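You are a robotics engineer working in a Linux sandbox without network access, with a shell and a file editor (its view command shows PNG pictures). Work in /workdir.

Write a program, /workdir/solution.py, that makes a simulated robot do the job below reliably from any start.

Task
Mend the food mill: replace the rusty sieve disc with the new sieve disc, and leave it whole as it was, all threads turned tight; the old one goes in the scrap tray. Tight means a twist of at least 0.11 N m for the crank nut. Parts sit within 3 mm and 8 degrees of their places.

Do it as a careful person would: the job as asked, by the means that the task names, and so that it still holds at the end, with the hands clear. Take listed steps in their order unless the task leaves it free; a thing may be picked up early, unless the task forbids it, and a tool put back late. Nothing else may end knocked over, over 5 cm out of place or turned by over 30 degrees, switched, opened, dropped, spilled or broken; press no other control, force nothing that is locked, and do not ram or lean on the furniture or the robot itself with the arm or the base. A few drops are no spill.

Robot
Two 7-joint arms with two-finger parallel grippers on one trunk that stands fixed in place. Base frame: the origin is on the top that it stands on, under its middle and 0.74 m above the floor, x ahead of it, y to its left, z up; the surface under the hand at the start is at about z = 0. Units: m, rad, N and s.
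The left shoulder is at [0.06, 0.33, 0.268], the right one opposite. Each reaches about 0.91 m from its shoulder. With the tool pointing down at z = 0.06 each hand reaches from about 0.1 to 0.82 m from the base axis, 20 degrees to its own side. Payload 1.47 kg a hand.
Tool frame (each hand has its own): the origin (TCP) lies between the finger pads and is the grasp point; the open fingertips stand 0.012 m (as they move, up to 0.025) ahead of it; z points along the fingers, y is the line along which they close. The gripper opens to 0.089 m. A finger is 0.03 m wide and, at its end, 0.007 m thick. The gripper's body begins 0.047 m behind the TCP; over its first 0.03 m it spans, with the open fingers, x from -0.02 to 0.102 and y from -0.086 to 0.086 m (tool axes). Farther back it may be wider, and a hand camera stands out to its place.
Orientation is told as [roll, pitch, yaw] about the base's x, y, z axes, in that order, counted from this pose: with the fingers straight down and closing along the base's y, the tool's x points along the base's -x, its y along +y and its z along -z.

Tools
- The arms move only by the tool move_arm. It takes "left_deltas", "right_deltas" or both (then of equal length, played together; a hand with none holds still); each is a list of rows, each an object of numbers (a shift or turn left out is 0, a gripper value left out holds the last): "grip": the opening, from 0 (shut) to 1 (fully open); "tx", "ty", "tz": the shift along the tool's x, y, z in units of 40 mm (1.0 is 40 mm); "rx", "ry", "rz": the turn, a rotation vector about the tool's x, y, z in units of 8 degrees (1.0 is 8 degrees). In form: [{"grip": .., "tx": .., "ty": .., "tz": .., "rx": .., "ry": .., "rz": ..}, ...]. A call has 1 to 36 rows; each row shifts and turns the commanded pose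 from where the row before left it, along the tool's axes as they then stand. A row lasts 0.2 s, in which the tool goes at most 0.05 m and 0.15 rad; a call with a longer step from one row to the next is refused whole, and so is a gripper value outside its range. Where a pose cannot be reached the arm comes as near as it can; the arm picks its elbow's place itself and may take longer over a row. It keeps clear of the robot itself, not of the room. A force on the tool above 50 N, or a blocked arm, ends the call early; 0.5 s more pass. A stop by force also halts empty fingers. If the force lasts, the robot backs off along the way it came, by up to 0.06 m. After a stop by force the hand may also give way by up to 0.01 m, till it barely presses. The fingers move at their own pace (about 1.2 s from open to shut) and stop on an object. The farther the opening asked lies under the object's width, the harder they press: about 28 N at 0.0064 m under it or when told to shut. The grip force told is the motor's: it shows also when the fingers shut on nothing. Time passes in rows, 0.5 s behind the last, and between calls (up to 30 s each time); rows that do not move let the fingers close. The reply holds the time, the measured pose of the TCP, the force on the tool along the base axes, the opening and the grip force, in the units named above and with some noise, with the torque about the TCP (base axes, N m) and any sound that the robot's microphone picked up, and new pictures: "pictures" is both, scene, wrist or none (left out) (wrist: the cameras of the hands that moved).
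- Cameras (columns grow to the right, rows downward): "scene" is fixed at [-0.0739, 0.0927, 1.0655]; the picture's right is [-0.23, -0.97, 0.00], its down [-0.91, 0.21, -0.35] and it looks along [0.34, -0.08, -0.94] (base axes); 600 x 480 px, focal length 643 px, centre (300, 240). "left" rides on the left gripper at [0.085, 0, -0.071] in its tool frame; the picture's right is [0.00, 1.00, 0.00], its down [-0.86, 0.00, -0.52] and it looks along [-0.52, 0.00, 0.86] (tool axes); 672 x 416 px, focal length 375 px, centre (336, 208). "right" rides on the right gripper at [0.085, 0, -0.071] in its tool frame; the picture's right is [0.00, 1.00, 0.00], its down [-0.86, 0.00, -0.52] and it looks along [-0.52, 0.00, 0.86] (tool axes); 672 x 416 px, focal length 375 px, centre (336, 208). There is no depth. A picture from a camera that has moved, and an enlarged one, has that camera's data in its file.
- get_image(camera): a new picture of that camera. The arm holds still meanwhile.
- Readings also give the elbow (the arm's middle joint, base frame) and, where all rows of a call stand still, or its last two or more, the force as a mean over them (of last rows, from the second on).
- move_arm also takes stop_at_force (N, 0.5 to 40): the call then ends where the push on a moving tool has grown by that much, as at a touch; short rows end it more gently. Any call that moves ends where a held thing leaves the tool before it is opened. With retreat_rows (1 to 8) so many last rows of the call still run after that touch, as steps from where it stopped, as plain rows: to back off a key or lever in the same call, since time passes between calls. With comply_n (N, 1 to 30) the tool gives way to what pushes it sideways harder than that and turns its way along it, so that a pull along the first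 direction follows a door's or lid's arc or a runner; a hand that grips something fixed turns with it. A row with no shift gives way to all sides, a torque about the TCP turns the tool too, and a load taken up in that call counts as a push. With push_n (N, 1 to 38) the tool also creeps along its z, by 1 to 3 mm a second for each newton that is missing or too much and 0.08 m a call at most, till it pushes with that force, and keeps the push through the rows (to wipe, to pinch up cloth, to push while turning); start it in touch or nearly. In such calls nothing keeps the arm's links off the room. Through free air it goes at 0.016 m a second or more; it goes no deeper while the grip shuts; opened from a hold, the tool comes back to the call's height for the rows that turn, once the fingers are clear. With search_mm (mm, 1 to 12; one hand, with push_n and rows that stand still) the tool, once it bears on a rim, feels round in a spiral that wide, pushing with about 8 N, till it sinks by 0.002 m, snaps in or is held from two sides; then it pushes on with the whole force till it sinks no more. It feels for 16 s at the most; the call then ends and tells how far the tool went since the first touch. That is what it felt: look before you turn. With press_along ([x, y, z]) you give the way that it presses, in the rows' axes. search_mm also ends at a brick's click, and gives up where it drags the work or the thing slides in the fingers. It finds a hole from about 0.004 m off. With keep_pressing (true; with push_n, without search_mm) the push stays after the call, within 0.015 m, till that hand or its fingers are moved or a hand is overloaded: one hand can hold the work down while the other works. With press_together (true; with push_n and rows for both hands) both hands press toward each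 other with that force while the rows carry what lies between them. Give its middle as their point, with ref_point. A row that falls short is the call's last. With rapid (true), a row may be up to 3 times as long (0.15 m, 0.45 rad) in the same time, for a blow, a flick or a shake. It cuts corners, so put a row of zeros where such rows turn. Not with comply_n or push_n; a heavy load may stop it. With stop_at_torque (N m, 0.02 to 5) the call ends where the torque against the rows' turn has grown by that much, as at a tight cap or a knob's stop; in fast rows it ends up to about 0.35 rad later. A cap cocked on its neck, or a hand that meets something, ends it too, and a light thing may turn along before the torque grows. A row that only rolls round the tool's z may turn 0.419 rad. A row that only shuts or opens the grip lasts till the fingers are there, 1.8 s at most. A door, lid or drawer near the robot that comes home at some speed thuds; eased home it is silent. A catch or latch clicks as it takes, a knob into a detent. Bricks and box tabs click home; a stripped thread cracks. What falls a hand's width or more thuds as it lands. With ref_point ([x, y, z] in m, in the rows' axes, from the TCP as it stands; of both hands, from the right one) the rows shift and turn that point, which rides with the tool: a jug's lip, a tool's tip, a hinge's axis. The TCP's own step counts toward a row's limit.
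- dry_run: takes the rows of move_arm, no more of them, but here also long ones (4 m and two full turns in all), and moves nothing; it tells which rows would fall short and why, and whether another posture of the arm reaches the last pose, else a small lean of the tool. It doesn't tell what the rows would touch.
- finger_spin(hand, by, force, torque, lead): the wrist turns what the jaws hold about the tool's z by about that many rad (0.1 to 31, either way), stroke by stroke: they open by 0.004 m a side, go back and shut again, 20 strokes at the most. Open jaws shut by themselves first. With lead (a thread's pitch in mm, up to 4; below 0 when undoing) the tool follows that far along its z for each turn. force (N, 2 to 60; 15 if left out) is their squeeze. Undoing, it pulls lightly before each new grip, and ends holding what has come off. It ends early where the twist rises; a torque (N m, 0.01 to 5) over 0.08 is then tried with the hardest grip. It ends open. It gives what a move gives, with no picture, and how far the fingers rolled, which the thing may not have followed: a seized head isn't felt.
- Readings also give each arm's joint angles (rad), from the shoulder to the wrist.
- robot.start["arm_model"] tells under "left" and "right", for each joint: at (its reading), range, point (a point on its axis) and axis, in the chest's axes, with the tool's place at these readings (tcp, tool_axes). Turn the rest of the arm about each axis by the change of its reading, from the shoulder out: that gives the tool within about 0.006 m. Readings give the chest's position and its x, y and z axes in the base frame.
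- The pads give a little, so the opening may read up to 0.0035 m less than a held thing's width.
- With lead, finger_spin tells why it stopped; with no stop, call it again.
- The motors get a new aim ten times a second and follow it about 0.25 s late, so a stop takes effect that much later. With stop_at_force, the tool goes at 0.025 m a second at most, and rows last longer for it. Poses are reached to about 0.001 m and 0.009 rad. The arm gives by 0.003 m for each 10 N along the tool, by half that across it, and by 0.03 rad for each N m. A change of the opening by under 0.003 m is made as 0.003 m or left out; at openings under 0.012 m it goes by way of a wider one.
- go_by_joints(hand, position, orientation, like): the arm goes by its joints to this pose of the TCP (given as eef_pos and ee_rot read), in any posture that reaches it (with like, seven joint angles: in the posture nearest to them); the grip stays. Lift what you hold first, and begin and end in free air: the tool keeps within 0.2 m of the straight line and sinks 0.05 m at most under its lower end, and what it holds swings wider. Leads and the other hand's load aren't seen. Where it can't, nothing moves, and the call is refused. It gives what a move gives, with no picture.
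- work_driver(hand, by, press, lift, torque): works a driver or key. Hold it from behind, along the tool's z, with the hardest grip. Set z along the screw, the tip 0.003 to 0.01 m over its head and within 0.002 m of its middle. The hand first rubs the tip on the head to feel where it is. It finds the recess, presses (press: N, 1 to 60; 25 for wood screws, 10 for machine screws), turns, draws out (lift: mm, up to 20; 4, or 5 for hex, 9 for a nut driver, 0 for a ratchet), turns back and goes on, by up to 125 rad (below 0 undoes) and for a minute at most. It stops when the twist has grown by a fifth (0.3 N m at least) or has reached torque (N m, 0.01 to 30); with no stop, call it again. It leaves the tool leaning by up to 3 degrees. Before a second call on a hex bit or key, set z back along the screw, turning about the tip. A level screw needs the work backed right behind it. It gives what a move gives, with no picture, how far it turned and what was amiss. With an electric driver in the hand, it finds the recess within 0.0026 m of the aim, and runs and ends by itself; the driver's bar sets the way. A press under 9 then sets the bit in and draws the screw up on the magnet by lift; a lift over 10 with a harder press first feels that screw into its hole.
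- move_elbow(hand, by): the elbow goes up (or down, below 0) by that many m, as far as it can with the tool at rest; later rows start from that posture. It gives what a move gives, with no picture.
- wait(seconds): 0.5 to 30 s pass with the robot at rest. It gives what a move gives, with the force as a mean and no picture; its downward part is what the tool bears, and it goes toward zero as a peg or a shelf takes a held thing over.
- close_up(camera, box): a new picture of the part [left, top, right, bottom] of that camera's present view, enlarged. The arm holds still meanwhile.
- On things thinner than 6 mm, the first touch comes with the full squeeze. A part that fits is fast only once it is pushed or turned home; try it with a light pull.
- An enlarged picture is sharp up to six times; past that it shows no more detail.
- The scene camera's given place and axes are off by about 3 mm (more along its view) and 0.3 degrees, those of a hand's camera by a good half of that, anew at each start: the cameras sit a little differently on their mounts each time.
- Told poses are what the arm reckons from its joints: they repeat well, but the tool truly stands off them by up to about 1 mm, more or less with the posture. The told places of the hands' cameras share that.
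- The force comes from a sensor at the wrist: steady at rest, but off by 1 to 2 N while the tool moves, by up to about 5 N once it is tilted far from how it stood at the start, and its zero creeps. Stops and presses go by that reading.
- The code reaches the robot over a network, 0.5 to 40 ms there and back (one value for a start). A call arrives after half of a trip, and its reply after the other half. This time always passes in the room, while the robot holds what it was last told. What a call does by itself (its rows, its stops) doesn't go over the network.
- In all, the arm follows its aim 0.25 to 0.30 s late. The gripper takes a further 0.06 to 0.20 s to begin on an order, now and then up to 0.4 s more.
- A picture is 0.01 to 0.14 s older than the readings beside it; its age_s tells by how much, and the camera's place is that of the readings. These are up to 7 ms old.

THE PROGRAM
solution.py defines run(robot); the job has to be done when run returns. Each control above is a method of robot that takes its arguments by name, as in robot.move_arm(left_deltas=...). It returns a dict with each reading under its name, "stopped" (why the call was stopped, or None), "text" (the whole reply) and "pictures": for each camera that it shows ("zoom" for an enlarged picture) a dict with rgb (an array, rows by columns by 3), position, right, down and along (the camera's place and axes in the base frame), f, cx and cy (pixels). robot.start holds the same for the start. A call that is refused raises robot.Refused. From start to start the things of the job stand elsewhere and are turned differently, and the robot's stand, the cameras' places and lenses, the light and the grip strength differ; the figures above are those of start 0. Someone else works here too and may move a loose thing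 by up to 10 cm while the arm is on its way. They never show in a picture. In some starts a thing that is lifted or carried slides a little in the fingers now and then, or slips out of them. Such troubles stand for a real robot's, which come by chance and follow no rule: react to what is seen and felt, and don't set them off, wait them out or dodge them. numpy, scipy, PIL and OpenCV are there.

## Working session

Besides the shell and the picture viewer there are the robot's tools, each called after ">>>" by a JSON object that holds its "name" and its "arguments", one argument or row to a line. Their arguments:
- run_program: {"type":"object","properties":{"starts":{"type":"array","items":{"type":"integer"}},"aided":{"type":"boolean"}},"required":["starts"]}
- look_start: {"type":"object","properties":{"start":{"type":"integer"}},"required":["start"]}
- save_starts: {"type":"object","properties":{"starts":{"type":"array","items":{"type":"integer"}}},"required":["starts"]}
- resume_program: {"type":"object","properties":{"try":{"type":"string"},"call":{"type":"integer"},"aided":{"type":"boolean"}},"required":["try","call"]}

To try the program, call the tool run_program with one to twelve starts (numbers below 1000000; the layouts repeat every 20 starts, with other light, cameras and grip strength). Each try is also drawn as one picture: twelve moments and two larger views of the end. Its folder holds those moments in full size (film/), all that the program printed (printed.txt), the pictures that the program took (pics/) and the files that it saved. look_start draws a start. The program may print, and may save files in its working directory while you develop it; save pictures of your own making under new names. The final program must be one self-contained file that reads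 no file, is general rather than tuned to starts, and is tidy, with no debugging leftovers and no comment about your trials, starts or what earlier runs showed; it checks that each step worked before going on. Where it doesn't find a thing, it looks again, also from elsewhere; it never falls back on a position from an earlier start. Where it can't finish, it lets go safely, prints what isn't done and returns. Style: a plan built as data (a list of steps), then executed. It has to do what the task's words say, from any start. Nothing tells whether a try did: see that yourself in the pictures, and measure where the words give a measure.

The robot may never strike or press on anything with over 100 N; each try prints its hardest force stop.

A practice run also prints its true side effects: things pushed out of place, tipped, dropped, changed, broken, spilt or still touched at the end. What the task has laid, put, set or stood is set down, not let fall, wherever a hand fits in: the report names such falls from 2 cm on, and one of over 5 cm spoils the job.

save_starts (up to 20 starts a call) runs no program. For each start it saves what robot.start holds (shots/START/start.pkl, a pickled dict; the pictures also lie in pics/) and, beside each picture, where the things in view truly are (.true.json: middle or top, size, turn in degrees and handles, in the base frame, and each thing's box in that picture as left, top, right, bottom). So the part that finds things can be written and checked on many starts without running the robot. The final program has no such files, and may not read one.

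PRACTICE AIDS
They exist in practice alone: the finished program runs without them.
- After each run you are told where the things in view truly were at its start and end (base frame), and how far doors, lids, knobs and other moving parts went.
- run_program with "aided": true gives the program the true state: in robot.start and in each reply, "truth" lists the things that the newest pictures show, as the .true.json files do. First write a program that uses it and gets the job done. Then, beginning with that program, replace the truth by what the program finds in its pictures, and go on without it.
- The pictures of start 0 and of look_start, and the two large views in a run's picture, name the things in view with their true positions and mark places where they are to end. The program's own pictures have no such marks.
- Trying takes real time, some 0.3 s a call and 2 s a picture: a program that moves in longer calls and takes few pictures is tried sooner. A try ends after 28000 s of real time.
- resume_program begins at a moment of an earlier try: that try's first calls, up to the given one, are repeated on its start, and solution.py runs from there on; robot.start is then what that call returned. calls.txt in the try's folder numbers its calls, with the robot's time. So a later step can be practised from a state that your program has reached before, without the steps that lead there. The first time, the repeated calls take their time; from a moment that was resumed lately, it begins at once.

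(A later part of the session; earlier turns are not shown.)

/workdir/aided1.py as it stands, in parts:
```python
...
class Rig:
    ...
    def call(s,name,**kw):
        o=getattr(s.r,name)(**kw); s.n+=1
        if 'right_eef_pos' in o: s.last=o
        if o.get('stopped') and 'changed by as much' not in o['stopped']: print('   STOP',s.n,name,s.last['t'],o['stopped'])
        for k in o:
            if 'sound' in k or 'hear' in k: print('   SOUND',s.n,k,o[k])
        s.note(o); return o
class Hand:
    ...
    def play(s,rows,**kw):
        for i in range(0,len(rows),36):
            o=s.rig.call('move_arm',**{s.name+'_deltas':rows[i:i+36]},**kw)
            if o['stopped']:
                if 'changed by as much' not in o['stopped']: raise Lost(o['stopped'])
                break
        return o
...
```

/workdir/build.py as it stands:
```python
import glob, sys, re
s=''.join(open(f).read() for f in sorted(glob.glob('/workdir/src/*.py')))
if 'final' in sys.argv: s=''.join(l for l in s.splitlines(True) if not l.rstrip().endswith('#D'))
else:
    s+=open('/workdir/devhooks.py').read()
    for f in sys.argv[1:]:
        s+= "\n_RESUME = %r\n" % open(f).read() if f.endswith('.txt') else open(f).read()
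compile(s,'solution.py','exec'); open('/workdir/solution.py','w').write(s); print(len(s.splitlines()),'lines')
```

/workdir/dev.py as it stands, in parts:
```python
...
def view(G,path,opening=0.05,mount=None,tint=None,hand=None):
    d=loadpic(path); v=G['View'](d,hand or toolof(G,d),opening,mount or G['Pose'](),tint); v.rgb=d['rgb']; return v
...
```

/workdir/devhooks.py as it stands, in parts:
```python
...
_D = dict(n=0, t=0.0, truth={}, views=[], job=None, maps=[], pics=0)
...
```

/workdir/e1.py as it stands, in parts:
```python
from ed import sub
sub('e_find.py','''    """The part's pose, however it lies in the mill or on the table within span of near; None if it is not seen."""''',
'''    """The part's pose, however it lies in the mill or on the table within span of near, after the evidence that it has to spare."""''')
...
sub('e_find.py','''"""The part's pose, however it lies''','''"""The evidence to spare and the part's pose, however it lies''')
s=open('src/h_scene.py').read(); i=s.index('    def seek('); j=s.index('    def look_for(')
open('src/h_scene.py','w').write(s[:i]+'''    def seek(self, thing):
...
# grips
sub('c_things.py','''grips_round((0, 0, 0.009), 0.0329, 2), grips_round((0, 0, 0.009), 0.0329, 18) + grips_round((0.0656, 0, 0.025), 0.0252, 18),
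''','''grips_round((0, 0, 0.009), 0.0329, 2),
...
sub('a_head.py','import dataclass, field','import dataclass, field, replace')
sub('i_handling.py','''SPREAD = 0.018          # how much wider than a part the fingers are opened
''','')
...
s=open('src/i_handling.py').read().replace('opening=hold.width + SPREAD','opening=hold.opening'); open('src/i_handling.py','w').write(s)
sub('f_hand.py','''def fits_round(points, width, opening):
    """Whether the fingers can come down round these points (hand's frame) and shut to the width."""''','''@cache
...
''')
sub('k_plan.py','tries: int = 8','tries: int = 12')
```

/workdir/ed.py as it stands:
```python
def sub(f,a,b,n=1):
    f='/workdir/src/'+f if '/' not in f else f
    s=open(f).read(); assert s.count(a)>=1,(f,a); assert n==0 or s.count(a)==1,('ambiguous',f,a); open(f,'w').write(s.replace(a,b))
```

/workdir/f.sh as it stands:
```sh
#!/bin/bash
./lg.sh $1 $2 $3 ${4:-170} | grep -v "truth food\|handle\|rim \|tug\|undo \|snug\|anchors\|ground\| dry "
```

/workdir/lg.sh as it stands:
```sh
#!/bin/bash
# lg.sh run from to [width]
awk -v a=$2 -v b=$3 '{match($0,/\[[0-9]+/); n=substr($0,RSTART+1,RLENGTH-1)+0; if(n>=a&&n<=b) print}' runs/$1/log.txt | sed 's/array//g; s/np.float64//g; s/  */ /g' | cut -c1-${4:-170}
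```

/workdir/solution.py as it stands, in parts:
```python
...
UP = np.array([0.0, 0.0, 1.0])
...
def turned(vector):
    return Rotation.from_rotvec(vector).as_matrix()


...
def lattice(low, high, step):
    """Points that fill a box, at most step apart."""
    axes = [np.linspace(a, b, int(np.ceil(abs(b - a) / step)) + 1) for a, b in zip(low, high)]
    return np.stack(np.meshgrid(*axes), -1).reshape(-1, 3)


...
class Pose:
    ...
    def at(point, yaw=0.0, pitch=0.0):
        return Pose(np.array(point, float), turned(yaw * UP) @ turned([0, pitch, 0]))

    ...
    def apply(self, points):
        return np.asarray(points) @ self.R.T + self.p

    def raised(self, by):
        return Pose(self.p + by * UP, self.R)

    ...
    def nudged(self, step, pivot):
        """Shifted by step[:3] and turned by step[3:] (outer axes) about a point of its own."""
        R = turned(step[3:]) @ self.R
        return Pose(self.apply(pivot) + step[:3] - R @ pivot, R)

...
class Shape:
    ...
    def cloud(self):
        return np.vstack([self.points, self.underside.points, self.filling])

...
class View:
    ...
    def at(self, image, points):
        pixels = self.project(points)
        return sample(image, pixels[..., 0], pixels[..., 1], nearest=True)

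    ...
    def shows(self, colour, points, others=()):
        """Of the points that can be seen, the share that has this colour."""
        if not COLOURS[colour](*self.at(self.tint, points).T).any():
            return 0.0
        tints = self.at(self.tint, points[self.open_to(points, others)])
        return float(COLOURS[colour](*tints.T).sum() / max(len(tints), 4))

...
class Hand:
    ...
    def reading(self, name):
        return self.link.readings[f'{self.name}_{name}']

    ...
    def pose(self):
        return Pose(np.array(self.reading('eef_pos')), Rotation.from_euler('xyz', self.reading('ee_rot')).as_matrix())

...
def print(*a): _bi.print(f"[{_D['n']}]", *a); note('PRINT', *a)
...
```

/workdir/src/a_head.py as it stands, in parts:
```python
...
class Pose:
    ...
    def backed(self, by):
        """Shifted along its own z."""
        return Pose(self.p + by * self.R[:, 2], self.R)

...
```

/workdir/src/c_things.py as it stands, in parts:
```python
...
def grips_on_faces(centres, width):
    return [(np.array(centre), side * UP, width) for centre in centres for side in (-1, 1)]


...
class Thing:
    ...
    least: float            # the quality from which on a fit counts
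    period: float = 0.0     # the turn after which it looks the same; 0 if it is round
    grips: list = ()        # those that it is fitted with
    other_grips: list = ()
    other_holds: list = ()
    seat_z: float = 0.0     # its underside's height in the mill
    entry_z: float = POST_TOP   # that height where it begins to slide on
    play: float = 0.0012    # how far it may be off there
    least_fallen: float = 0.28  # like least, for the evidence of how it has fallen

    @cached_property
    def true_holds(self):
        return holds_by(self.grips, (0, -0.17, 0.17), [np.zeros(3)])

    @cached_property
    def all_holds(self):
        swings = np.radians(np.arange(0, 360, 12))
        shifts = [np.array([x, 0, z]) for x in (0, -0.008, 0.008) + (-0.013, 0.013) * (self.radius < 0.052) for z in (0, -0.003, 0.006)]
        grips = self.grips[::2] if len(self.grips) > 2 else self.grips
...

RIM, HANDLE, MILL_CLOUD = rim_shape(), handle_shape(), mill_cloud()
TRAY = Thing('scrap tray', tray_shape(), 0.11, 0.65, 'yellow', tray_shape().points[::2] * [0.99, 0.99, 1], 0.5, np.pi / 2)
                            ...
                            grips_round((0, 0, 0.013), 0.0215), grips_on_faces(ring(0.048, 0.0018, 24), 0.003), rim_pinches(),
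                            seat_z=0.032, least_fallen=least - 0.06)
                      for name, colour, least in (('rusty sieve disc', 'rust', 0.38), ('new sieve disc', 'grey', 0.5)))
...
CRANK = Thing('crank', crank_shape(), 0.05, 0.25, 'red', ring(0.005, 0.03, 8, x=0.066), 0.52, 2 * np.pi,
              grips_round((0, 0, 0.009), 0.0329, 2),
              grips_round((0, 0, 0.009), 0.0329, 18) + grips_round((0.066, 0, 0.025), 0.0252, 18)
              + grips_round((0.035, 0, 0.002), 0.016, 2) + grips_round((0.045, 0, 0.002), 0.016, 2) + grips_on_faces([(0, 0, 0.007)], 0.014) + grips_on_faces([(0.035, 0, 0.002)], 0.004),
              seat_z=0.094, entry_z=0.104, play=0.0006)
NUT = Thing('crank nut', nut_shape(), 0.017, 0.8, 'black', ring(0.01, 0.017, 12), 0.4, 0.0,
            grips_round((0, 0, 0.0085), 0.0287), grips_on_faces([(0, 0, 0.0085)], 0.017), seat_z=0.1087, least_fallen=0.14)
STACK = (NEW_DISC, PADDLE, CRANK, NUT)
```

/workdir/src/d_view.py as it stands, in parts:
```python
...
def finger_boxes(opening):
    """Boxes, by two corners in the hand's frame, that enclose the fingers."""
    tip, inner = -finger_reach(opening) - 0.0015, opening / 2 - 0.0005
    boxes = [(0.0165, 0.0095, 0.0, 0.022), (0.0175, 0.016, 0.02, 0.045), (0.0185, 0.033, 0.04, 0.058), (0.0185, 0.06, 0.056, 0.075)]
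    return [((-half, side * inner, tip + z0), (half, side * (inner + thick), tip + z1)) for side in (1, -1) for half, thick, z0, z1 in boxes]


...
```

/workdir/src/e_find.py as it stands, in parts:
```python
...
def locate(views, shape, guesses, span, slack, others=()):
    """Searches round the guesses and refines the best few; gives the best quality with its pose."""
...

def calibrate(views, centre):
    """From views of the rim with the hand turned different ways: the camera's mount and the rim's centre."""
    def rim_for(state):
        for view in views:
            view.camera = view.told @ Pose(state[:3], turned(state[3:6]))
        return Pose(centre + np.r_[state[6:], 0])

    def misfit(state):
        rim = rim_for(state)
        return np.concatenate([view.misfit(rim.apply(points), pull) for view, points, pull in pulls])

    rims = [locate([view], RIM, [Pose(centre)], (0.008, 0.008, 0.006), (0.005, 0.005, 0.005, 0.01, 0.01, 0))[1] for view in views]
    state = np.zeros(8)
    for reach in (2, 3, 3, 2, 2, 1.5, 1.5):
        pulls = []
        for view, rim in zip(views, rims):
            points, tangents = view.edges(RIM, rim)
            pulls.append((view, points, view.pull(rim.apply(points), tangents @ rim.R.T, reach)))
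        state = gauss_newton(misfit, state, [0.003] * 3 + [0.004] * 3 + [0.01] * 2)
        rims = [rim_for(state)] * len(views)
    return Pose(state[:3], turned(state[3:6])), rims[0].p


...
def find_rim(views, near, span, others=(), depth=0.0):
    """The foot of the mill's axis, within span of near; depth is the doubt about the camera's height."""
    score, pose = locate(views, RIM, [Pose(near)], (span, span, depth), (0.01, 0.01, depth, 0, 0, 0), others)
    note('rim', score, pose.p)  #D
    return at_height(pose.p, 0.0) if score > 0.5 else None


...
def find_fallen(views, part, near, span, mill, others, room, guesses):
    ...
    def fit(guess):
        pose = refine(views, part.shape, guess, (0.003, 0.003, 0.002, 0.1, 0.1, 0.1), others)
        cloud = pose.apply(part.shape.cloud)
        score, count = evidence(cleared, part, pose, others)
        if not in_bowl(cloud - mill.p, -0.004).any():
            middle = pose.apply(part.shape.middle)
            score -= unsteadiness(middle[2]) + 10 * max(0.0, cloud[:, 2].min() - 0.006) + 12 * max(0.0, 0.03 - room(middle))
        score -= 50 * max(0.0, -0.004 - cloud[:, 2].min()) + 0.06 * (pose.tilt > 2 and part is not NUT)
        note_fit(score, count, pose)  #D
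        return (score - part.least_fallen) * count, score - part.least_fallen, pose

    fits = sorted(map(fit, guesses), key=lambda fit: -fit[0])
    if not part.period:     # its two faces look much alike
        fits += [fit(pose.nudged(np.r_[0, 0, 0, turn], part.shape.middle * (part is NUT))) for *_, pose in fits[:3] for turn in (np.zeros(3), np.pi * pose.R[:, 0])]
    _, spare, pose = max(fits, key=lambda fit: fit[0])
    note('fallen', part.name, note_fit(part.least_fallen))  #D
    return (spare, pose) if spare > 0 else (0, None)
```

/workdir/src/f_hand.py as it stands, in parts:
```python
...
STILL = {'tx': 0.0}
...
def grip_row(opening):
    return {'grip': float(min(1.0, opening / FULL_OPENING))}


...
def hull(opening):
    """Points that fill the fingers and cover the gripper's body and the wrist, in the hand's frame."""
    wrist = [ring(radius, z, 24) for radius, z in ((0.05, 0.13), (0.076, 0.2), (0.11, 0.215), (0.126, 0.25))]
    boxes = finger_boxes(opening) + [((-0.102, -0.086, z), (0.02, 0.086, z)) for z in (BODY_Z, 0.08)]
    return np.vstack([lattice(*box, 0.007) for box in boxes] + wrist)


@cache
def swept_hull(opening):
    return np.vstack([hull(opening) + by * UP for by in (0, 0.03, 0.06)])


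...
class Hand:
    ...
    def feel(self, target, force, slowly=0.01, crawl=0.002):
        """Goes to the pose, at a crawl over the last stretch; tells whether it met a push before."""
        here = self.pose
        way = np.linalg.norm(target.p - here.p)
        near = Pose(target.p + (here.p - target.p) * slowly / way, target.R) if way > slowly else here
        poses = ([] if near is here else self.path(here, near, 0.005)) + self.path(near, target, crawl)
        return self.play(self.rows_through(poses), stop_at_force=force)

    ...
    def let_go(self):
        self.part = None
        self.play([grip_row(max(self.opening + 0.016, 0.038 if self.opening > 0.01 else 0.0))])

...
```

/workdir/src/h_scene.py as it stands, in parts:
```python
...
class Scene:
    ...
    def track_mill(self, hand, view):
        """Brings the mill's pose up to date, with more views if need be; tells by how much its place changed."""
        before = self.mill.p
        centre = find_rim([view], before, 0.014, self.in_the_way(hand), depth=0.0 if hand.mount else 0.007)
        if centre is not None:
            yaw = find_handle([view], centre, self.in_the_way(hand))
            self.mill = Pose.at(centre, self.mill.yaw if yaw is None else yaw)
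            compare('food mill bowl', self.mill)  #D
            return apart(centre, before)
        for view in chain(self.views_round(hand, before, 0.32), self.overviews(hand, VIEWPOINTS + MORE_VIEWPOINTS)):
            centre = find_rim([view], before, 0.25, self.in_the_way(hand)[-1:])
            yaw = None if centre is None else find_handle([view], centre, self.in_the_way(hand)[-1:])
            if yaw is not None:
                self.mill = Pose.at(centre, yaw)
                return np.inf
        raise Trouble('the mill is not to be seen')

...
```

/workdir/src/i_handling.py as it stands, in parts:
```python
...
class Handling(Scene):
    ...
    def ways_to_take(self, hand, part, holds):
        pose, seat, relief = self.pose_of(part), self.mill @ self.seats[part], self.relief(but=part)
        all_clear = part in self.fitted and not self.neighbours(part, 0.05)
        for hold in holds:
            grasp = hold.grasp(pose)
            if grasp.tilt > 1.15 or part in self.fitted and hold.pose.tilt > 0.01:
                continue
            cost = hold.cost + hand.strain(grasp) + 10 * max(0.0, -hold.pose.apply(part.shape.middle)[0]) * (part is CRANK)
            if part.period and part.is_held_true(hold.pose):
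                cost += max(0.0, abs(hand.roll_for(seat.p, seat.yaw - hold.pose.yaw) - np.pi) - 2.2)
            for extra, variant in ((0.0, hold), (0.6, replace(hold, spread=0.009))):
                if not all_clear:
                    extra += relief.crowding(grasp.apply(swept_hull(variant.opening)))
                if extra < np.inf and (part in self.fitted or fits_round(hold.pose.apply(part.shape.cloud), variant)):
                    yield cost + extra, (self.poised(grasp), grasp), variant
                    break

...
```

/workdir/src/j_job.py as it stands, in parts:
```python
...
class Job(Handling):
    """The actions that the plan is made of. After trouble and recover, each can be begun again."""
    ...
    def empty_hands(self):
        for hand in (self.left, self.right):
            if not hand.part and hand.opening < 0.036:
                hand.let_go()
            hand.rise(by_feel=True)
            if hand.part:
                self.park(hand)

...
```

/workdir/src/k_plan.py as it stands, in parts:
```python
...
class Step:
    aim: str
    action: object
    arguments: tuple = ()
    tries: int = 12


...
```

```bash
cd /workdir && ./f.sh 043_start12 661 800 200 | head -60; cat runs/043_start12/printed.txt | tail -8 | cut -c1-300
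```

```text
 [661 1388s] PRINT drop 4 crank: the crank slipped out of the fingers
 [668 1399s] near paddle 0.5793 [331.4 -93.7 36. ] -143.533 [ 0. 0. -0.] 1
 [668 1399s] fallen crank 0.57x318@(0.303,-0.059,0.054)/104 0.01x329@(0.331,-0.095,0.092)/2 -0.09x330@(0.299,-0.031,0.145)/1
 [668 1399s] truth crank err mm [ 1.4 -0.2 0.2] yaw -72.6 -88.0 tilt 104.0 103 at [0.286, -0.091, 0.056]
 [668 1399s] none right 0 0 0
 [672 1413s] none left 0 0 0
 [673 1413s] chosen right 4.1876 4 0 [ 0.2783 -0.0451 0.0654] [-41.4 -10.5 0. ] 0.9688
 [683 1445s] PRINT drop 4 crank: the fingers shut to 0.0365 m, not on the crank
 [696 1468s] near paddle 0.6455 [247.7 -25.3 36. ] 153.2853 [ 0. 0. -0.] 1
 [696 1468s] fallen crank 0.49x284@(0.281,0.008,0.055)/116 -0.53x55@(0.225,-0.004,-0.001)/85 -0.05x287@(0.247,-0.025,0.094)/1
 [702 1481s] near paddle 0.618 [248.3 -25.1 36. ] 153.4351 [ 0. 0. -0.] 1
 [702 1481s] fallen crank 0.45x305@(0.281,0.008,0.056)/117 0.37x219@(0.273,0.012,0.076)/97 -0.02x322@(0.249,-0.024,0.094)/2
 [702 1481s] truth crank err mm [ 0.3 -0.7 0.1] yaw -159.4 -168.0 tilt 117.4 119 at [0.246, 0.016, 0.051]
 [702 1481s] none right 0 0 0
 [706 1495s] none left 0 0 0
 [706 1495s] none right 0 0 0
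 [706 1495s] none left 0 0 0
 [707 1495s] chosen right 0.1058 42 0 [ 0.2483 -0.0251 0.1 ] [0. 0. 0.] 2.2292
 [715 1519s] near paddle 0.6116 [247.6 -24.2 36. ] 153.0681 [ 0. 0. -0.] 1
 [715 1519s] truth paddle err mm [-0.4 -0.1 -0. ] yaw 153.1 153.0 tilt 0.0 0 at [0.24, -0.02, 0.07]
 [717 1526s] spot [ 0.45 -0.33 0. ] 0.3689
 [718 1526s] chosen right 0.0006 35 0 [ 0.4494 -0.331 0.0631] [ 0. -0.1146 -0. ] 2.0975
 [722 1534s] held paddle 0.6249 [ -1.9 0.6 -64.9] [ 0.1447 -0.0075 -0. ] 0.7974 | 0.6119 [ -1.6 0.7 -65.3] [-0.0628 -0.0514 0. ] 0.8668
 [722 1534s] truth paddle err mm [0.4 0.9 0.4] yaw 103.0 103.0 tilt 0.1 0 at [0.449, -0.322, 0.122]
 [723 1534s] chosen right 0.0006 35 0 [ 0.4484 -0.3313 0.0632] [ 0.1104 0.0939 -0. ] 2.0966
 [725 1541s] contact True 0.0022 0.2174
 [734 1555s] fallen paddle 0.66x509@(0.450,-0.331,0.000)/0 0.01x22@(0.247,-0.024,0.037)/1 0.01x56@(0.239,-0.113,0.055)/91
 [734 1555s] truth paddle err mm [ 0.3 -0.1 0.4] yaw 103.2 103.0 tilt 0.3 0 at [0.448, -0.322, 0.034]
 [740 1571s] fallen crank 0.63x295@(0.289,-0.000,0.053)/166 0.01x330@(0.281,0.007,0.056)/115 -0.03x322@(0.249,-0.024,0.094)/2
 [740 1571s] truth crank err mm [ 1. -0.5 0.4] yaw -26.6 166.0 tilt 165.9 165 at [0.254, 0.009, 0.044]
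 [740 1571s] none right 0 0 0
 [744 1585s] none left 0 0 0
 [745 1585s] chosen right 5.7846 21 0 [0.2378 0.0119 0.0823] [ 1.5 -21.9 -0. ] 1.3476
 [754 1616s] spot [ 0.29 -0.49 0. ] 0.7176
 [755 1616s] chosen right 2.9294 490 0 [ 0.2882 -0.4611 0.0718] [-0.1 61.5 0. ] 4.1363
 [761 1633s] held crank 0.6179 [ 38. -2.2 -46.7] [ -6.4 -144.1 0. ] 2.9031 | 0.4904 [ 29.4 -4.5 -63.9] [ -12.7 -132.5 0. ] 5.8639
 [761 1633s] held crank 0.6179 [ 38. -2.2 -46.7] [ -6.4 -144.1 0. ] 2.9031 | 0.4293 [ 14.3 -0.6 -76.6] [ 0.6 -113.7 0. ] -1.6884
 [761 1633s] truth crank err mm [ 1.7 0.1 -0.8] yaw 95.8 93.0 tilt 82.4 81 at [0.289, -0.497, 0.141]
 [762 1633s] chosen right 2.8813 490 0 [ 0.3161 -0.4769 0.0715] [-0.2 61.7 0. ] 5.337
 [770 1654s] contact True 0.0001 82.6426
 [782 1676s] fallen crank 0.00x0@(0.248,-0.024,0.094)/0 -0.38x157@(0.295,-0.490,0.017)/82
 [789 1688s] fallen crank 0.00x0@(0.248,-0.024,0.094)/0 -0.20x139@(0.298,-0.486,0.016)/87
 [795 1700s] fallen crank -0.15x0@(0.296,-0.489,0.016)/83 0.00x332@(0.250,-0.024,0.095)/0
[483] drop 3 crank: stopped in row 1 (right hand): the held thing left the tool; the commanded pose is now the measured one
[625] CYCLE OK crank
[661] drop 4 crank: the crank slipped out of the fingers
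[683] drop 4 crank: the fingers shut to 0.0365 m, not on the crank
[907] CYCLE OK crank
[952] drop 5 crank: the crank slipped out of the fingers
[1001] CYCLE OK crank
[1001] The mill is mended.
```

```bash
cd /workdir && cp -r src old/src_v7 && cat ed.py && python3 - <<'E'
from ed import sub
sub('j_job.py', "            if not hand.part and hand.opening < 0.036:\n", "            if not hand.part and (hand.opening < 0.036 or hand.reading('finger_force') > 3):\n")
sub('e_find.py', '''    rims = [locate([view], RIM, [Pose(centre)], (0.008, 0.008, 0.006), (0.005, 0.005, 0.005, 0.01, 0.01, 0))[1] for view in views]
''', '''    rims = [locate([view], RIM, heights(centre, 0.006), (0.008, 0.008, 0), (0.005, 0.005, 0.005, 0.01, 0.01, 0))[1] for view in views]
''')
sub('e_find.py', '''def calibrate(views, centre):''', '''def heights(place, depth):
    """Upright poses 2 mm apart, from depth under the place to depth over it."""
    return [Pose(point) for point in lattice(place - depth * UP, place + depth * UP, 0.0021)]


def calibrate(views, centre):''')
sub('e_find.py', "locate(views, RIM, [Pose(near)], (span, span, depth), (0.01, 0.01, depth, 0, 0, 0), others)", "locate(views, RIM, heights(near, depth), (span, span, 0), (0.01, 0.01, depth, 0, 0, 0), others)")
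sub('h_scene.py', "depth=0.0 if hand.mount else 0.007", "depth=0.0 if hand.mount else 0.008")
sub('c_things.py', '''    least_fallen: float = 0.28  # like least, for the evidence of how it has fallen
''', '''    least_fallen: float = 0.28  # like least, for the evidence of how it has fallen
    overturned: Pose = field(default_factory=Pose)      # its pose upside down, where that looks much the same from above
''')
sub('c_things.py', '''                            seat_z=0.032, least_fallen=least - 0.06)''', '''                            seat_z=0.032, least_fallen=least - 0.06, overturned=OVERTURNED)''')
sub('c_things.py', '''seat_z=0.094, entry_z=0.104, play=0.0006)''', '''seat_z=0.094, entry_z=0.104, play=0.0006, overturned=Pose.at(0.018 * UP, pitch=-0.26) @ OVERTURNED)''')
sub('c_things.py', '''grips_on_faces([(0, 0, 0.0085)], 0.017), seat_z=0.1087, least_fallen=0.14)''', '''grips_on_faces([(0, 0, 0.0085)], 0.017),
            seat_z=0.1087, least_fallen=0.14, overturned=OVERTURNED.raised(0.017))''')
sub('c_things.py', '''RIM, HANDLE, MILL_CLOUD =''', '''OVERTURNED = Pose(R=turned([np.pi, 0, 0]))
RIM, HANDLE, MILL_CLOUD =''')
sub('e_find.py', '''        score -= 50 * max(0.0, -0.004 - cloud[:, 2].min()) + 0.06 * (pose.tilt > 2 and part is not NUT)
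''', '''        score -= 50 * max(0.0, -0.004 - cloud[:, 2].min()) + 0.06 * (pose.tilt > 2 and part not in (CRANK, NUT))
        if part is CRANK and pose.tilt < 0.6 and all(view.shows(part.colour, pose.apply(part.patch), others) < 0.45 for view in views):
            score -= 0.3
''')
sub('e_find.py', '''    if not part.period:     # its two faces look much alike
        fits += [fit(pose.nudged(np.r_[0, 0, 0, turn], part.shape.middle * (part is NUT))) for *_, pose in fits[:3] for turn in (np.zeros(3), np.pi * pose.R[:, 0])]
''', '''    fits += [fit(pose @ turn) for *_, pose in fits[:3] for turn in (Pose(), part.overturned)]
''')
E
python3 build.py && python3 - <<'E'
import solution as S, numpy as np
print([p.p for p in S.heights(np.array([.3,0,0]),0.0)], len(S.heights(np.array([.3,0,0]),0.008)))
c=S.CRANK.overturned.apply(S.CRANK.shape.cloud); print(c[c[:,0]<.02,2].min(), c[c[:,0]>.05,2].min(), np.degrees(S.CRANK.overturned.tilt))
E
```

```text
def sub(f,a,b,n=1):
    f='/workdir/src/'+f if '/' not in f else f
    s=open(f).read(); assert s.count(a)>=1,(f,a); assert n==0 or s.count(a)==1,('ambiguous',f,a); open(f,'w').write(s.replace(a,b))
2295 lines
[array([0.3, 0. , 0. ])] 9
0.000265161448312793 0.0005091250746896772 165.10309732659863
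```

```bash
cd /workdir && cat > xb.py <<'E'

def run(robot):
    job = Job(robot); hand = job.right
    def shot(tag):
        r = hand.link.call('get_image', camera='scene')
        cv2.imwrite(f'b_{_D["n"]}_{tag}.png', np.asarray(r['pictures']['scene']['rgb'])[..., ::-1])
        print(tag, hand.pose.p, np.degrees(hand.pose.lean), hand.opening, hand.reading('finger_force'), hand.reading('force'), [(t['name'], t.get('centre'), t.get('yaw'), t.get('tilt')) for t in r['truth'] if 'mill' in t['name']])
        r = hand.link.call('get_image', camera='right')
    shot('start')
    try: hand.play([grip_row(0.0)])
    except Trouble as t: print(t)
    shot('shut')
    hand.let_go(); shot('letgo')
    for k in range(4):
        hand.feel(hand.pose.backed(0.015), 7, slowly=0.001); hand.play([STILL] * 3); shot(f'back{k}')
    for k in range(3):
        hand.feel(hand.pose.raised(0.02), 7, slowly=0.001); hand.play([STILL] * 3); shot(f'up{k}')
E
python3 build.py xb.py
```

```text
2312 lines
```

>>> {"name": "resume_program", "arguments": {
  "try": "043_start12",
  "call": 482,
  "aided": true
}}

```text
start 12: the program ran to its end; ended at 1027 s after 36 calls; force stops 0; side effects: none; picture: runs/044_start12/film.png
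truly, at the start (base frame, m): food mill bowl middle [0.407, 0.007, 0.059], turned -90.0 degrees; sieve disc middle [0.116, -0.158, 0.01], turned -53.0 degrees; mill paddle middle [0.399, -0.053, 0.07], turned -90.0 degrees; mill crank middle [0.399, -0.077, 0.11], turned -90.0 degrees; crank nut middle [0.399, -0.044, 0.117], turned -90.0 degrees; rusty sieve disc middle [0.399, -0.044, 0.042], turned -90.0 degrees; scrap tray inside top [0.3, 0.27, 0.004], turned -90.0 degrees; scrap tray middle [0.3, 0.27, 0.01], turned -90.0 degrees; leaflet middle [0.649, 0.078, 0.133], turned -97.0 degrees
truly, at the end (base frame, m): food mill bowl middle [0.375, -0.069, 0.059], turned -145.0 degrees; mill paddle middle [0.319, -0.094, 0.07], turned -159.0 degrees; mill crank middle [0.324, -0.061, 0.044], turned 179.0 degrees; crank nut middle [0.341, -0.26, 0.009], turned 38.0 degrees; rusty sieve disc middle [0.328, -0.092, 0.042], turned -145.0 degrees; scrap tray inside top [0.3, 0.27, 0.004], turned -90.0 degrees; scrap tray middle [0.3, 0.27, 0.01], turned -90.0 degrees; leaflet middle [0.649, 0.078, 0.133], turned -97.0 degrees
l', [0.4, 0.0, 0.059], -94.0, 0), ('mill paddle', [0.387, -0.059, 0.07], -103.0, 0), ('mill crank', [0.34, -0.041, 0.062], -77.0, 104)]
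[3] stopped in row 1 (right hand): the held thing left the tool; the commanded pose is now the measured one
[4] shut [ 0.3205 -0.0038  0.0871] [-30.2962 -19.0776  -0.    ] 0.0248 13.9 [1.1, 0.1, -0.7] [('food mill bowl', [0.398, -0.028, 0.06], -111.0, 0), ('mill paddle', [0.367, -0.081, 0.07], -122.0, 0), ('mill crank', [0.351, -0.048, 0.045], -146.0, 165)]
[7] letgo [ 0.3207 -0.0038  0.0873] [-30.255  -18.9541   0.    ] 0.0408 0.1 [0.6, -0.8, -0.8] [('food mill bowl', [0.375, -0.069, 0.059], -145.0, 0), ('mill paddle', [0.319, -0.094, 0.07], -159.0, 0), ('mill crank', [0.324, -0.061, 0.044], 179.0, 165)]
[11] back0 [0.315  0.0032 0.0993] [-30.255  -18.9541   0.    ] 0.0408 0.1 [0.8, -0.7, -0.8] [('food mill bowl', [0.375, -0.069, 0.059], -145.0, 0), ('mill paddle', [0.319, -0.094, 0.07], -159.0, 0), ('mill crank', [0.324, -0.061, 0.044], 179.0, 165)]
[15] back1 [0.3092 0.0104 0.1118] [-30.255  -18.9541   0.    ] 0.0408 0.1 [0.9, -0.9, -0.8] [('food mill bowl', [0.375, -0.069, 0.059], -145.0, 0), ('mill paddle', [0.319, -0.094, 0.07], -159.0, 0), ('mill crank', [0.324, -0.061, 0.044], 179.0, 165)]
[19] back2 [0.3036 0.0166 0.1235] [-30.255  -18.9541   0.    ] 0.0408 0.0 [0.7, -1.0, -0.9] [('food mill bowl', [0.375, -0.069, 0.059], -145.0, 0), ('mill paddle', [0.319, -0.094, 0.07], -159.0, 0), ('mill crank', [0.324, -0.061, 0.044], 179.0, 165)]
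[23] back3 [0.2985 0.0236 0.1361] [-30.255  -18.9541   0.    ] 0.0408 0.1 [0.8, -1.1, -0.9] [('food mill bowl', [0.375, -0.069, 0.059], -145.0, 0), ('mill paddle', [0.319, -0.094, 0.07], -159.0, 0), ('mill crank', [0.324, -0.061, 0.044], 179.0, 165)]
[27] up0 [0.2986 0.0235 0.1558] [-30.255  -18.9541   0.    ] 0.0408 0.1 [0.7, -1.1, -0.6] [('food mill bowl', [0.375, -0.069, 0.059], -145.0, 0), ('mill paddle', [0.319, -0.094, 0.07], -159.0, 0), ('mill crank', [0.324, -0.061, 0.044], 179.0, 165)]
[31] up1 [0.2983 0.0237 0.1761] [-30.248  -19.0141  -0.    ] 0.0408 0.0 [0.6, -1.0, -1.0] [('food mill bowl', [0.375, -0.069, 0.059], -145.0, 0), ('mill paddle', [0.319, -0.094, 0.07], -159.0, 0), ('mill crank', [0.324, -0.061, 0.044], 179.0, 165)]
[35] up2 [0.2984 0.0249 0.1962] [-30.248  -19.0141  -0.    ] 0.0408 0.0 [0.6, -1.0, -0.9] [('food mill bowl', [0.375, -0.069, 0.059], -145.0, 0), ('mill paddle', [0.319, -0.094, 0.07], -159.0, 0), ('mill crank', [0.324, -0.061, 0.044], 179.0, 165)]
```

```bash
cd /workdir && ls runs/044_start12 runs/044_start12/pics | head -40; cat mont.py; cd runs/044_start12; python3 - <<'E'
import cv2, glob, numpy as np
f=sorted(glob.glob('pics/*.png'))[:12]
print(f)
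E
```

```text
runs/044_start12:
b_11_back0.png
b_15_back1.png
b_19_back2.png
b_1_start.png
b_23_back3.png
b_27_up0.png
b_31_up1.png
b_35_up2.png
b_4_shut.png
b_7_letgo.png
calls.txt
film
film.png
log.txt
pics
printed.txt
solution.py

runs/044_start12/pics:
540_scene.json
540_scene.png
541_right.json
541_right.png
543_scene.json
543_scene.png
544_right.json
544_right.png
546_scene.json
546_scene.png
547_right.json
547_right.png
550_scene.json
550_scene.png
551_right.json
551_right.png
554_scene.json
554_scene.png
555_right.json
555_right.png
import sys,glob
from PIL import Image
out=sys.argv[1]; cols=int(sys.argv[2]); sc=float(sys.argv[3]); fs=sys.argv[4:]
ims=[Image.open(f).convert('RGB') for f in fs]
ims=[i.resize((int(i.width*sc),int(i.height*sc)),Image.LANCZOS) for i in ims]
w=max(i.width for i in ims);h=max(i.height for i in ims)
W=Image.new('RGB',(w*cols,h*((len(ims)+cols-1)//cols)))
for k,i in enumerate(ims): W.paste(i,((k%cols)*w,(k//cols)*h))
W.save(out)
['pics/540_scene.png', 'pics/541_right.png', 'pics/543_scene.png', 'pics/544_right.png', 'pics/546_scene.png', 'pics/547_right.png', 'pics/550_scene.png', 'pics/551_right.png', 'pics/554_scene.png', 'pics/555_right.png', 'pics/558_scene.png', 'pics/559_right.png']
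```

```bash
cd /workdir/runs/044_start12/pics && python3 ../../../mont.py ../../../a.png 3 0.9 540_scene.png 543_scene.png 546_scene.png 541_right.png 544_right.png 547_right.png; head -3 ../printed.txt | cut -c1-400
```

```text
[1] start [ 0.3207 -0.0046  0.0874] [-30.3639 -19.4447   0.    ] 0.0508 0.1 [0.6, -0.8, -0.7] [('food mill bowl', [0.4, 0.0, 0.059], -94.0, 0), ('mill paddle', [0.387, -0.059, 0.07], -103.0, 0), ('mill crank', [0.34, -0.041, 0.062], -77.0, 104)]
[3] stopped in row 1 (right hand): the held thing left the tool; the commanded pose is now the measured one
[4] shut [ 0.3205 -0.0038  0.0871] [-30.2962 -19.0776  -0.    ] 0.0248 13.9 [1.1, 0.1, -0.7] [('food mill bowl', [0.398, -0.028, 0.06], -111.0, 0), ('mill paddle', [0.367, -0.081, 0.07], -122.0, 0), ('mill crank', [0.351, -0.048, 0.045], -146.0, 165)]
```

View /workdir/a.png

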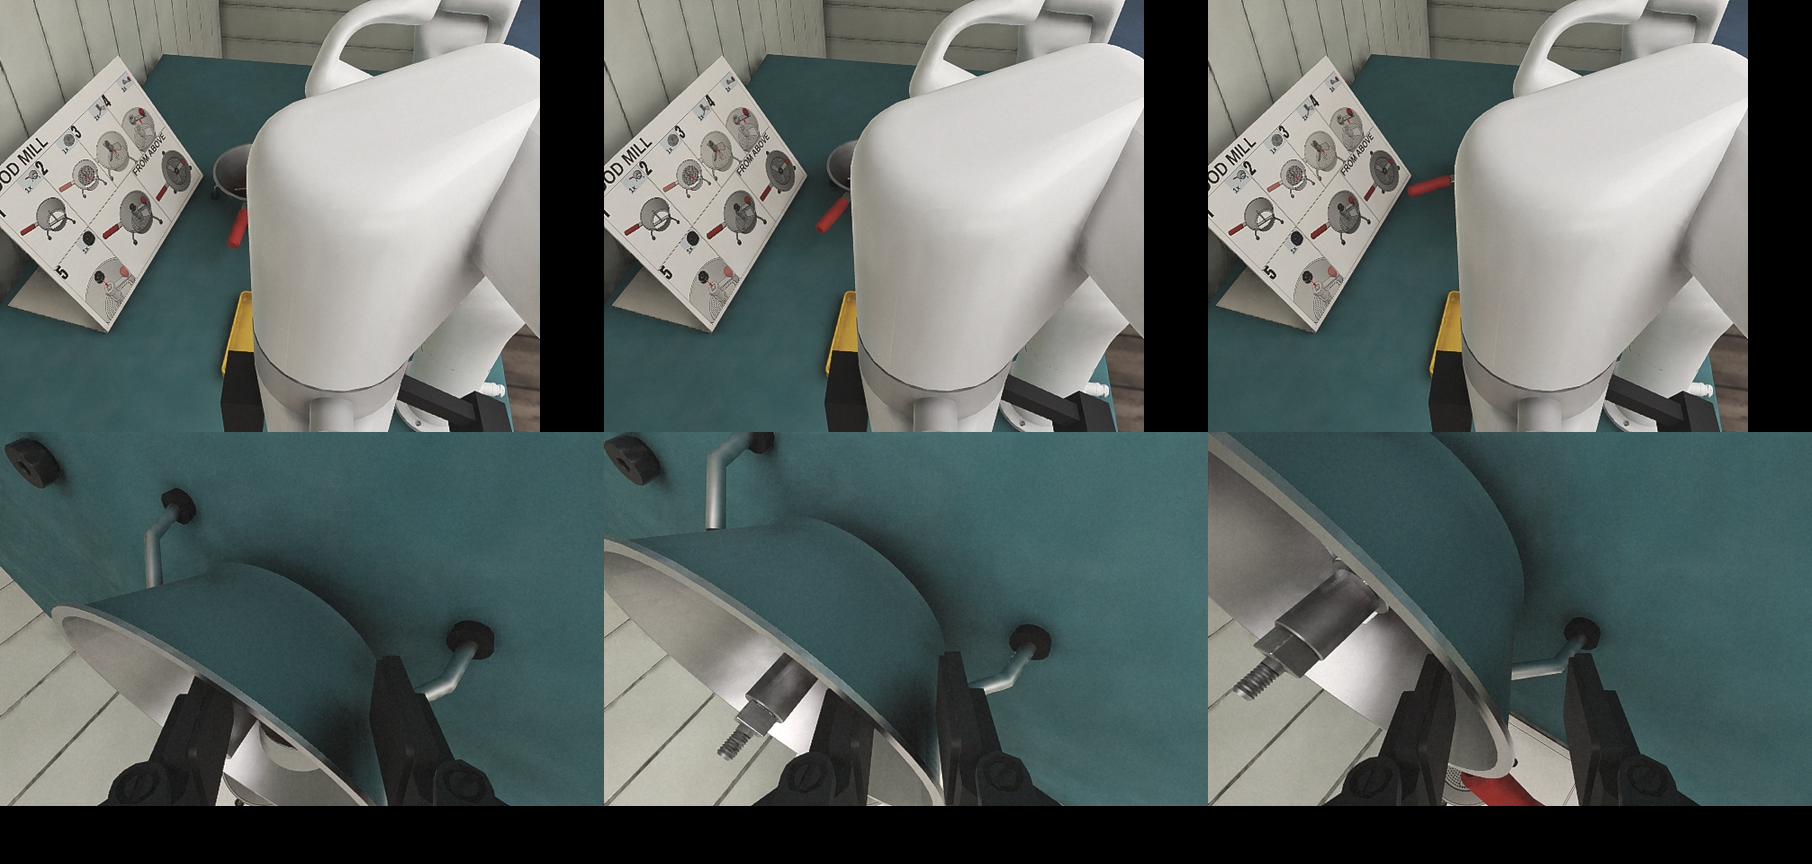

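```bash
cd /workdir && python3 - <<'E'
from ed import sub
sub('f_hand.py', '''def swept_hull(opening):
    return np.vstack([hull(opening) + by * UP for by in (0, 0.03, 0.06)])
''', '''def swept_hull(opening, width):
    """Like hull, for a hand that comes down and shuts its fingers to that width."""
    return np.vstack([hull(opening) + by * UP for by in (0, 0.03, 0.06)] + [lattice(*box, 0.005) for box in finger_boxes(width)[::4]])
''')
sub('i_handling.py', "swept_hull(variant.opening)", "swept_hull(variant.opening, hold.width)")
E
./f.sh 043_start2 108 365 200 | grep -v "truth\|none\|near" | head -70
```

```text
 [108 210s] PRINT drop 0 crank: the crank slipped out of the fingers
 [115 221s] fallen crank 0.55x291@(0.279,-0.117,0.055)/167 0.19x104@(0.478,-0.164,0.014)/73 0.13x90@(0.479,-0.155,0.015)/73
 [121 234s] fallen crank 0.61x302@(0.278,-0.117,0.053)/165 0.58x286@(0.280,-0.119,0.037)/11 -0.02x331@(0.307,-0.092,0.096)/3
 [136 269s] mount left [ 0.1 -1.1 -1.9] [ 0.034 -0.0393 -0. ] [0.86, 0.96, 0.96, 0.87]
 [142 283s] chosen right 0.0599 42 0 [ 0.3078 -0.0913 0.1 ] [0. 0. 0.] 1.7234
 [152 316s] spot [ 0.29 -0.47 0. ] 0.7078
 [153 316s] chosen right 0.0094 35 0 [ 0.2896 -0.4704 0.0633] [0. 0. 0.] 1.7978
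 [157 324s] held paddle 0.7003 [ -1.4 0.5 -65. ] [-0.7799 0.7918 0. ] 0.7878 | 0.7077 [ -1.5 0.5 -65. ] [-0.9164 0.7928 0. ] 0.7084
 [158 324s] chosen right 0.0083 35 0 [ 0.2895 -0.4694 0.0633] [ 0.2 -1.1 -0. ] 2.1009
 [160 332s] contact True 0.002 0.1563
 [169 347s] fallen paddle 0.59x513@(0.290,-0.470,0.001)/0 0.00x0@(0.308,-0.092,0.036)/0 0.00x5@(0.308,-0.093,0.044)/98
 [175 365s] fallen crank -0.02x296@(0.278,-0.117,0.051)/165 -0.03x318@(0.307,-0.093,0.094)/1
 [182 377s] fallen crank 0.01x297@(0.307,-0.092,0.093)/1 -0.04x294@(0.277,-0.117,0.053)/165
 [188 388s] fallen crank -0.02x357@(0.308,-0.094,0.093)/1 -0.06x324@(0.278,-0.117,0.053)/165
 [194 400s] fallen crank 0.00x208@(0.308,-0.095,0.093)/2 0.01x232@(0.278,-0.116,0.051)/162
 [201 416s] fallen crank -0.06x0@(0.278,-0.117,0.053)/165 0.00x0@(0.308,-0.094,0.094)/0
 [209 434s] fallen crank 0.02x105@(0.308,-0.094,0.094)/0 -0.05x177@(0.278,-0.118,0.053)/165
 [217 452s] fallen crank -0.00x8@(0.308,-0.094,0.094)/0 -0.06x73@(0.278,-0.117,0.053)/166
 [224 467s] fallen crank 0.63x320@(0.265,-0.424,0.023)/169 0.00x0@(0.308,-0.094,0.094)/0 -0.05x50@(0.279,-0.116,0.053)/166
 [235 487s] fallen crank 0.62x314@(0.266,-0.422,0.021)/167 0.00x0@(0.308,-0.094,0.094)/0
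 [240 494s] chosen right 4.7964 390 0 [ 0.2641 -0.4118 0.0287] [ 2.1 60.5 -0. ] 4.0693
 [251 530s] spot [ 0.53 -0.43 0. ] 0.7464
 [252 530s] chosen right 2.692 490 0 [ 0.5035 -0.4098 0.0718] [ -0. -63.5 -0. ] 0.7816
 [257 544s] held crank 0.7713 [ 2.1 0.4 -13.7] [ 38.8 127.3 0. ] -4.808 | 0.8211 [ 4.2 0.3 -15.4] [ 44.6 126.5 0. ] 1.2162
 [258 544s] chosen right 2.7182 525 0 [ 0.5008 -0.4077 0.0752] [ 1.7 -65.3 0. ] 0.7852
 [260 551s] contact True -0.0007 68.6707
 [276 581s] fallen crank 0.71x314@(0.487,-0.341,0.023)/170 0.54x316@(0.487,-0.341,0.003)/3 0.00x0@(0.308,-0.094,0.094)/0
 [292 609s] fallen crank 0.71x307@(0.487,-0.340,0.019)/165 0.01x17@(0.308,-0.093,0.094)/1
 [298 618s] chosen right 3.6319 923 0 [ 0.5423 -0.3616 0.0434] [ -2.1 -45.5 -0. ] 3.4155
 [303 632s] STOP move_arm stopped in row 7 (right hand): the arm was blocked (hand on something outside); the commanded pose is now the measured one
 [303 632s] PRINT drop 0 crank: stopped in row 7 (right hand): the arm was blocked (hand on something outside); the commanded pose is now the measured one
 [322 666s] fallen crank 0.70x306@(0.487,-0.340,0.018)/165 0.01x17@(0.308,-0.094,0.094)/1
 [328 676s] chosen right 3.6889 828 1 [ 0.4935 -0.3431 0.0317] [ -2.2 -33. 0. ] 3.4515
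 [340 712s] spot [ 0.53 -0.43 0. ] 0.7464
 [341 712s] chosen right 2.5378 490 0 [ 0.5173 -0.4228 0.026 ] [ 0. 62.8 -0. ] 3.4595
 [350 728s] held crank 0.3003 [ 2.7 0.1 -16.9] [ -19.7 -130.6 -0. ] 8.0947 | 0.6635 [ 10.3 -0.8 -21.8] [ 38.3 -123.1 -0. ] -17.4346
 [351 728s] chosen right 2.2935 525 0 [ 0.5146 -0.4302 0.0326] [ 0.2 64.8 0. ] 3.5926
 [353 736s] contact True -0.0082 64.1255
 [365 761s] fallen crank 0.82x330@(0.513,-0.440,0.000)/0 0.00x0@(0.308,-0.094,0.094)/0 -0.60x244@(0.528,-0.439,0.014)/63
 [365 761s] ===== drop 0 crank
 [365 761s] PRINT CYCLE OK crank
 [365 761s] ===== drop 1 crank
```

```bash
cd /workdir && ./f.sh 043_start7 382 590 200 | grep -v "none\|near" | head -80; ./lg.sh 043_start7 470 482 250 | grep dry
```

```text
 [382 828s] PRINT drop 2 crank: the crank slipped out of the fingers
 [390 841s] fallen crank 0.57x313@(0.274,-0.081,0.058)/169 -0.04x307@(0.310,-0.049,0.093)/2 -0.24x323@(0.282,-0.018,0.145)/3
 [396 853s] fallen crank 0.62x307@(0.274,-0.081,0.058)/169 0.56x300@(0.273,-0.081,0.043)/4 0.01x328@(0.309,-0.049,0.094)/1
 [396 853s] truth crank err mm [-1.7 0.3 1.1] yaw -110.6 87.0 tilt 168.8 169 at [0.278, -0.047, 0.047]
 [401 866s] chosen right 7.6315 4 1 [ 0.2769 -0.0751 0.071 ] [ 2.2 13. 0. ] 5.9795
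 [408 888s] touched 0.0122 [1.9, 0.7, 0.9]
 [408 888s] PRINT drop 2 crank: the hand met something on its way to the crank
 [416 904s] fallen crank 0.62x318@(0.273,-0.081,0.058)/170 0.52x302@(0.272,-0.081,0.042)/6 0.01x322@(0.309,-0.049,0.094)/2
 [416 904s] truth crank err mm [-2.3 -0.2 0.4] yaw -111.6 86.0 tilt 169.5 169 at [0.278, -0.047, 0.047]
 [421 917s] chosen right 7.9288 4 1 [ 0.2762 -0.0238 0.0838] [-1.7 13.6 -0. ] 5.7359
 [430 948s] spot [ 0.45 -0.42 0. ] 0.3972
 [431 948s] chosen right 3.2365 525 0 [ 0.473 -0.4152 0.0782] [ 0.1 -64.3 -0. ] 2.7234
 [437 964s] held crank 0.6979 [-49.6 -0.2 -38.6] [ -1.9 -155.1 -0. ] 0.4969 | 0.7605 [-49.6 -0.2 -38.1] [ -2. -166.9 -0. ] 0.6552
 [437 964s] truth crank err mm [-5.2 -0.6 -2.6] yaw 13.0 -177.0 tilt 102.9 93 at [0.443, -0.423, 0.137]
 [438 964s] chosen right 3.6908 490 0 [ 0.4767 -0.4138 0.0812] [ 0.8 -61.5 -0. ] 2.7284
 [440 970s] contact True -0.0004 105.4697
 [450 989s] fallen crank 0.00x0@(0.309,-0.049,0.094)/0 -0.14x248@(0.467,-0.417,0.021)/105
 [457 1000s] fallen crank 0.00x0@(0.309,-0.049,0.094)/0 -0.09x227@(0.466,-0.417,0.020)/104
 [463 1013s] fallen crank -0.20x23@(0.469,-0.417,0.020)/106 -0.05x332@(0.309,-0.052,0.092)/4
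 [469 1026s] fallen crank 0.71x318@(0.452,-0.419,0.023)/169 0.03x174@(0.307,-0.050,0.094)/0 -0.18x164@(0.467,-0.417,0.020)/105
 [476 1040s] fallen crank 0.73x293@(0.454,-0.419,0.019)/165 0.00x0@(0.308,-0.049,0.094)/0
 [476 1040s] truth crank err mm [-3.4 1.1 1.6] yaw 20.6 -177.0 tilt 164.9 165 at [0.422, -0.423, 0.009]
 [477 1040s] chosen right 3.2961 920 0 [ 0.4371 -0.42 0.0286] [ 2.7 57. -0. ] 2.822
 [481 1054s] PRINT drop 2 crank: the right hand fell short of [ 0.381 -0.422 0.065]
 [493 1086s] fallen crank 0.72x301@(0.455,-0.420,0.019)/165 0.00x0@(0.308,-0.049,0.094)/0
 [493 1086s] truth crank err mm [-1.6 0.4 2. ] yaw 23.3 -177.0 tilt 165.0 165 at [0.422, -0.423, 0.009]
 [494 1086s] chosen right 3.4601 952 1 [ 0.3822 -0.4271 0.0321] [ 2.7 -33.1 -0. ] 5.6039
 [501 1109s] STOP move_arm stopped in row 12 (right hand): the held thing left the tool; the commanded pose is now the measured one
 [501 1109s] PRINT drop 2 crank: the crank slipped out of the fingers
 [514 1138s] fallen crank 0.00x0@(0.308,-0.049,0.094)/0 -1.09x298@(0.427,-0.435,0.066)/165
 [523 1158s] fallen crank -0.01x13@(0.307,-0.050,0.094)/0 -0.72x293@(0.428,-0.434,0.065)/165
 [529 1171s] fallen crank -0.71x0@(0.427,-0.434,0.065)/165 -0.04x323@(0.311,-0.050,0.093)/3
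 [535 1184s] fallen crank 0.75x331@(0.435,-0.428,0.025)/170 0.03x178@(0.309,-0.049,0.094)/1 -0.82x327@(0.428,-0.433,0.064)/163
 [542 1198s] fallen crank 0.71x307@(0.437,-0.430,0.020)/166 0.00x0@(0.310,-0.049,0.094)/0
 [542 1198s] truth crank err mm [-2.9 0.8 2.1] yaw -17.8 -174.0 tilt 166.0 165 at [0.405, -0.434, 0.009]
 [543 1198s] chosen right 3.6313 979 2 [ 0.3944 -0.4358 0.0452] [ 3.2 -46.3 -0. ] 5.8936
 [548 1214s] PRINT drop 2 crank: the right hand fell short of [ 0.355 -0.442 0.083]
 [557 1229s] fallen crank 0.72x308@(0.437,-0.430,0.019)/165 0.00x0@(0.310,-0.049,0.094)/0
 [557 1229s] truth crank err mm [-2.5 0.7 1.9] yaw -12.7 -174.0 tilt 164.8 165 at [0.405, -0.434, 0.009]
 [558 1229s] chosen right 3.931 948 5 [ 0.36 -0.4434 0.0327] [-8.9 58.3 -0. ] 2.4124
 [567 1260s] spot [ 0.45 -0.42 0. ] 0.3965
 [568 1260s] chosen right 1.6227 490 0 [ 0.4844 -0.4057 0.0697] [ -0.2 -62.1 -0. ] 2.9004
 [573 1270s] held crank 0.4593 [-32.1 22.9 -70. ] [ -37.3 -100.2 -0. ] 1.4439 | 0.5139 [-31. 23.3 -72.5] [ -38.2 -101. -0. ] 0.8221
 [573 1270s] held crank 0.5139 [-31. 23.3 -72.5] [ -38.2 -101. -0. ] 0.8221 | 0.5139 [-31. 23.3 -72.5] [ -38.2 -101. -0. ] 0.8221
 [574 1270s] chosen right 1.6106 490 0 [ 0.4871 -0.4165 0.0697] [ -0.2 -62.1 -0. ] 3.1771
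 [576 1278s] contact True 0.0027 45.9541
 [578 1280s] PRINT drop 2 crank: the right hand fell short of [ 0.548 -0.431 0.105]
 [587 1298s] fallen crank 0.88x328@(0.417,-0.432,0.001)/0 0.00x0@(0.310,-0.049,0.094)/0 -0.31x293@(0.436,-0.428,0.011)/46
 [587 1298s] truth crank err mm [-2.2 0.8 0.6] yaw 12.4 12.0 tilt 0.4 0 at [0.45, -0.426, 0.017]
 [587 1298s] ===== drop 2 crank
 [587 1298s] PRINT CYCLE OK crank
 [587 1298s] ===== drop 3 crank
 [588 1298s] chosen right 0.2871 6 0 [ 0.4169 -0.4321 0.028 ] [0. 0. 0.] 5.7888
```

```bash
cd /workdir && python3 - <<'E'
from ed import sub
sub('k_plan.py', "tries: int = 12", "tries: int = 20")
E
python3 build.py final && python3 -m pyflakes solution.py 2>&1 | head; grep -n "note\b\|note(\|compare(\|log_\|#D" solution.py | head
```

```text
2172 lines
python3.13: No module named pyflakes
2130:    Step('note how the mill is built', Job.study_mill),
```

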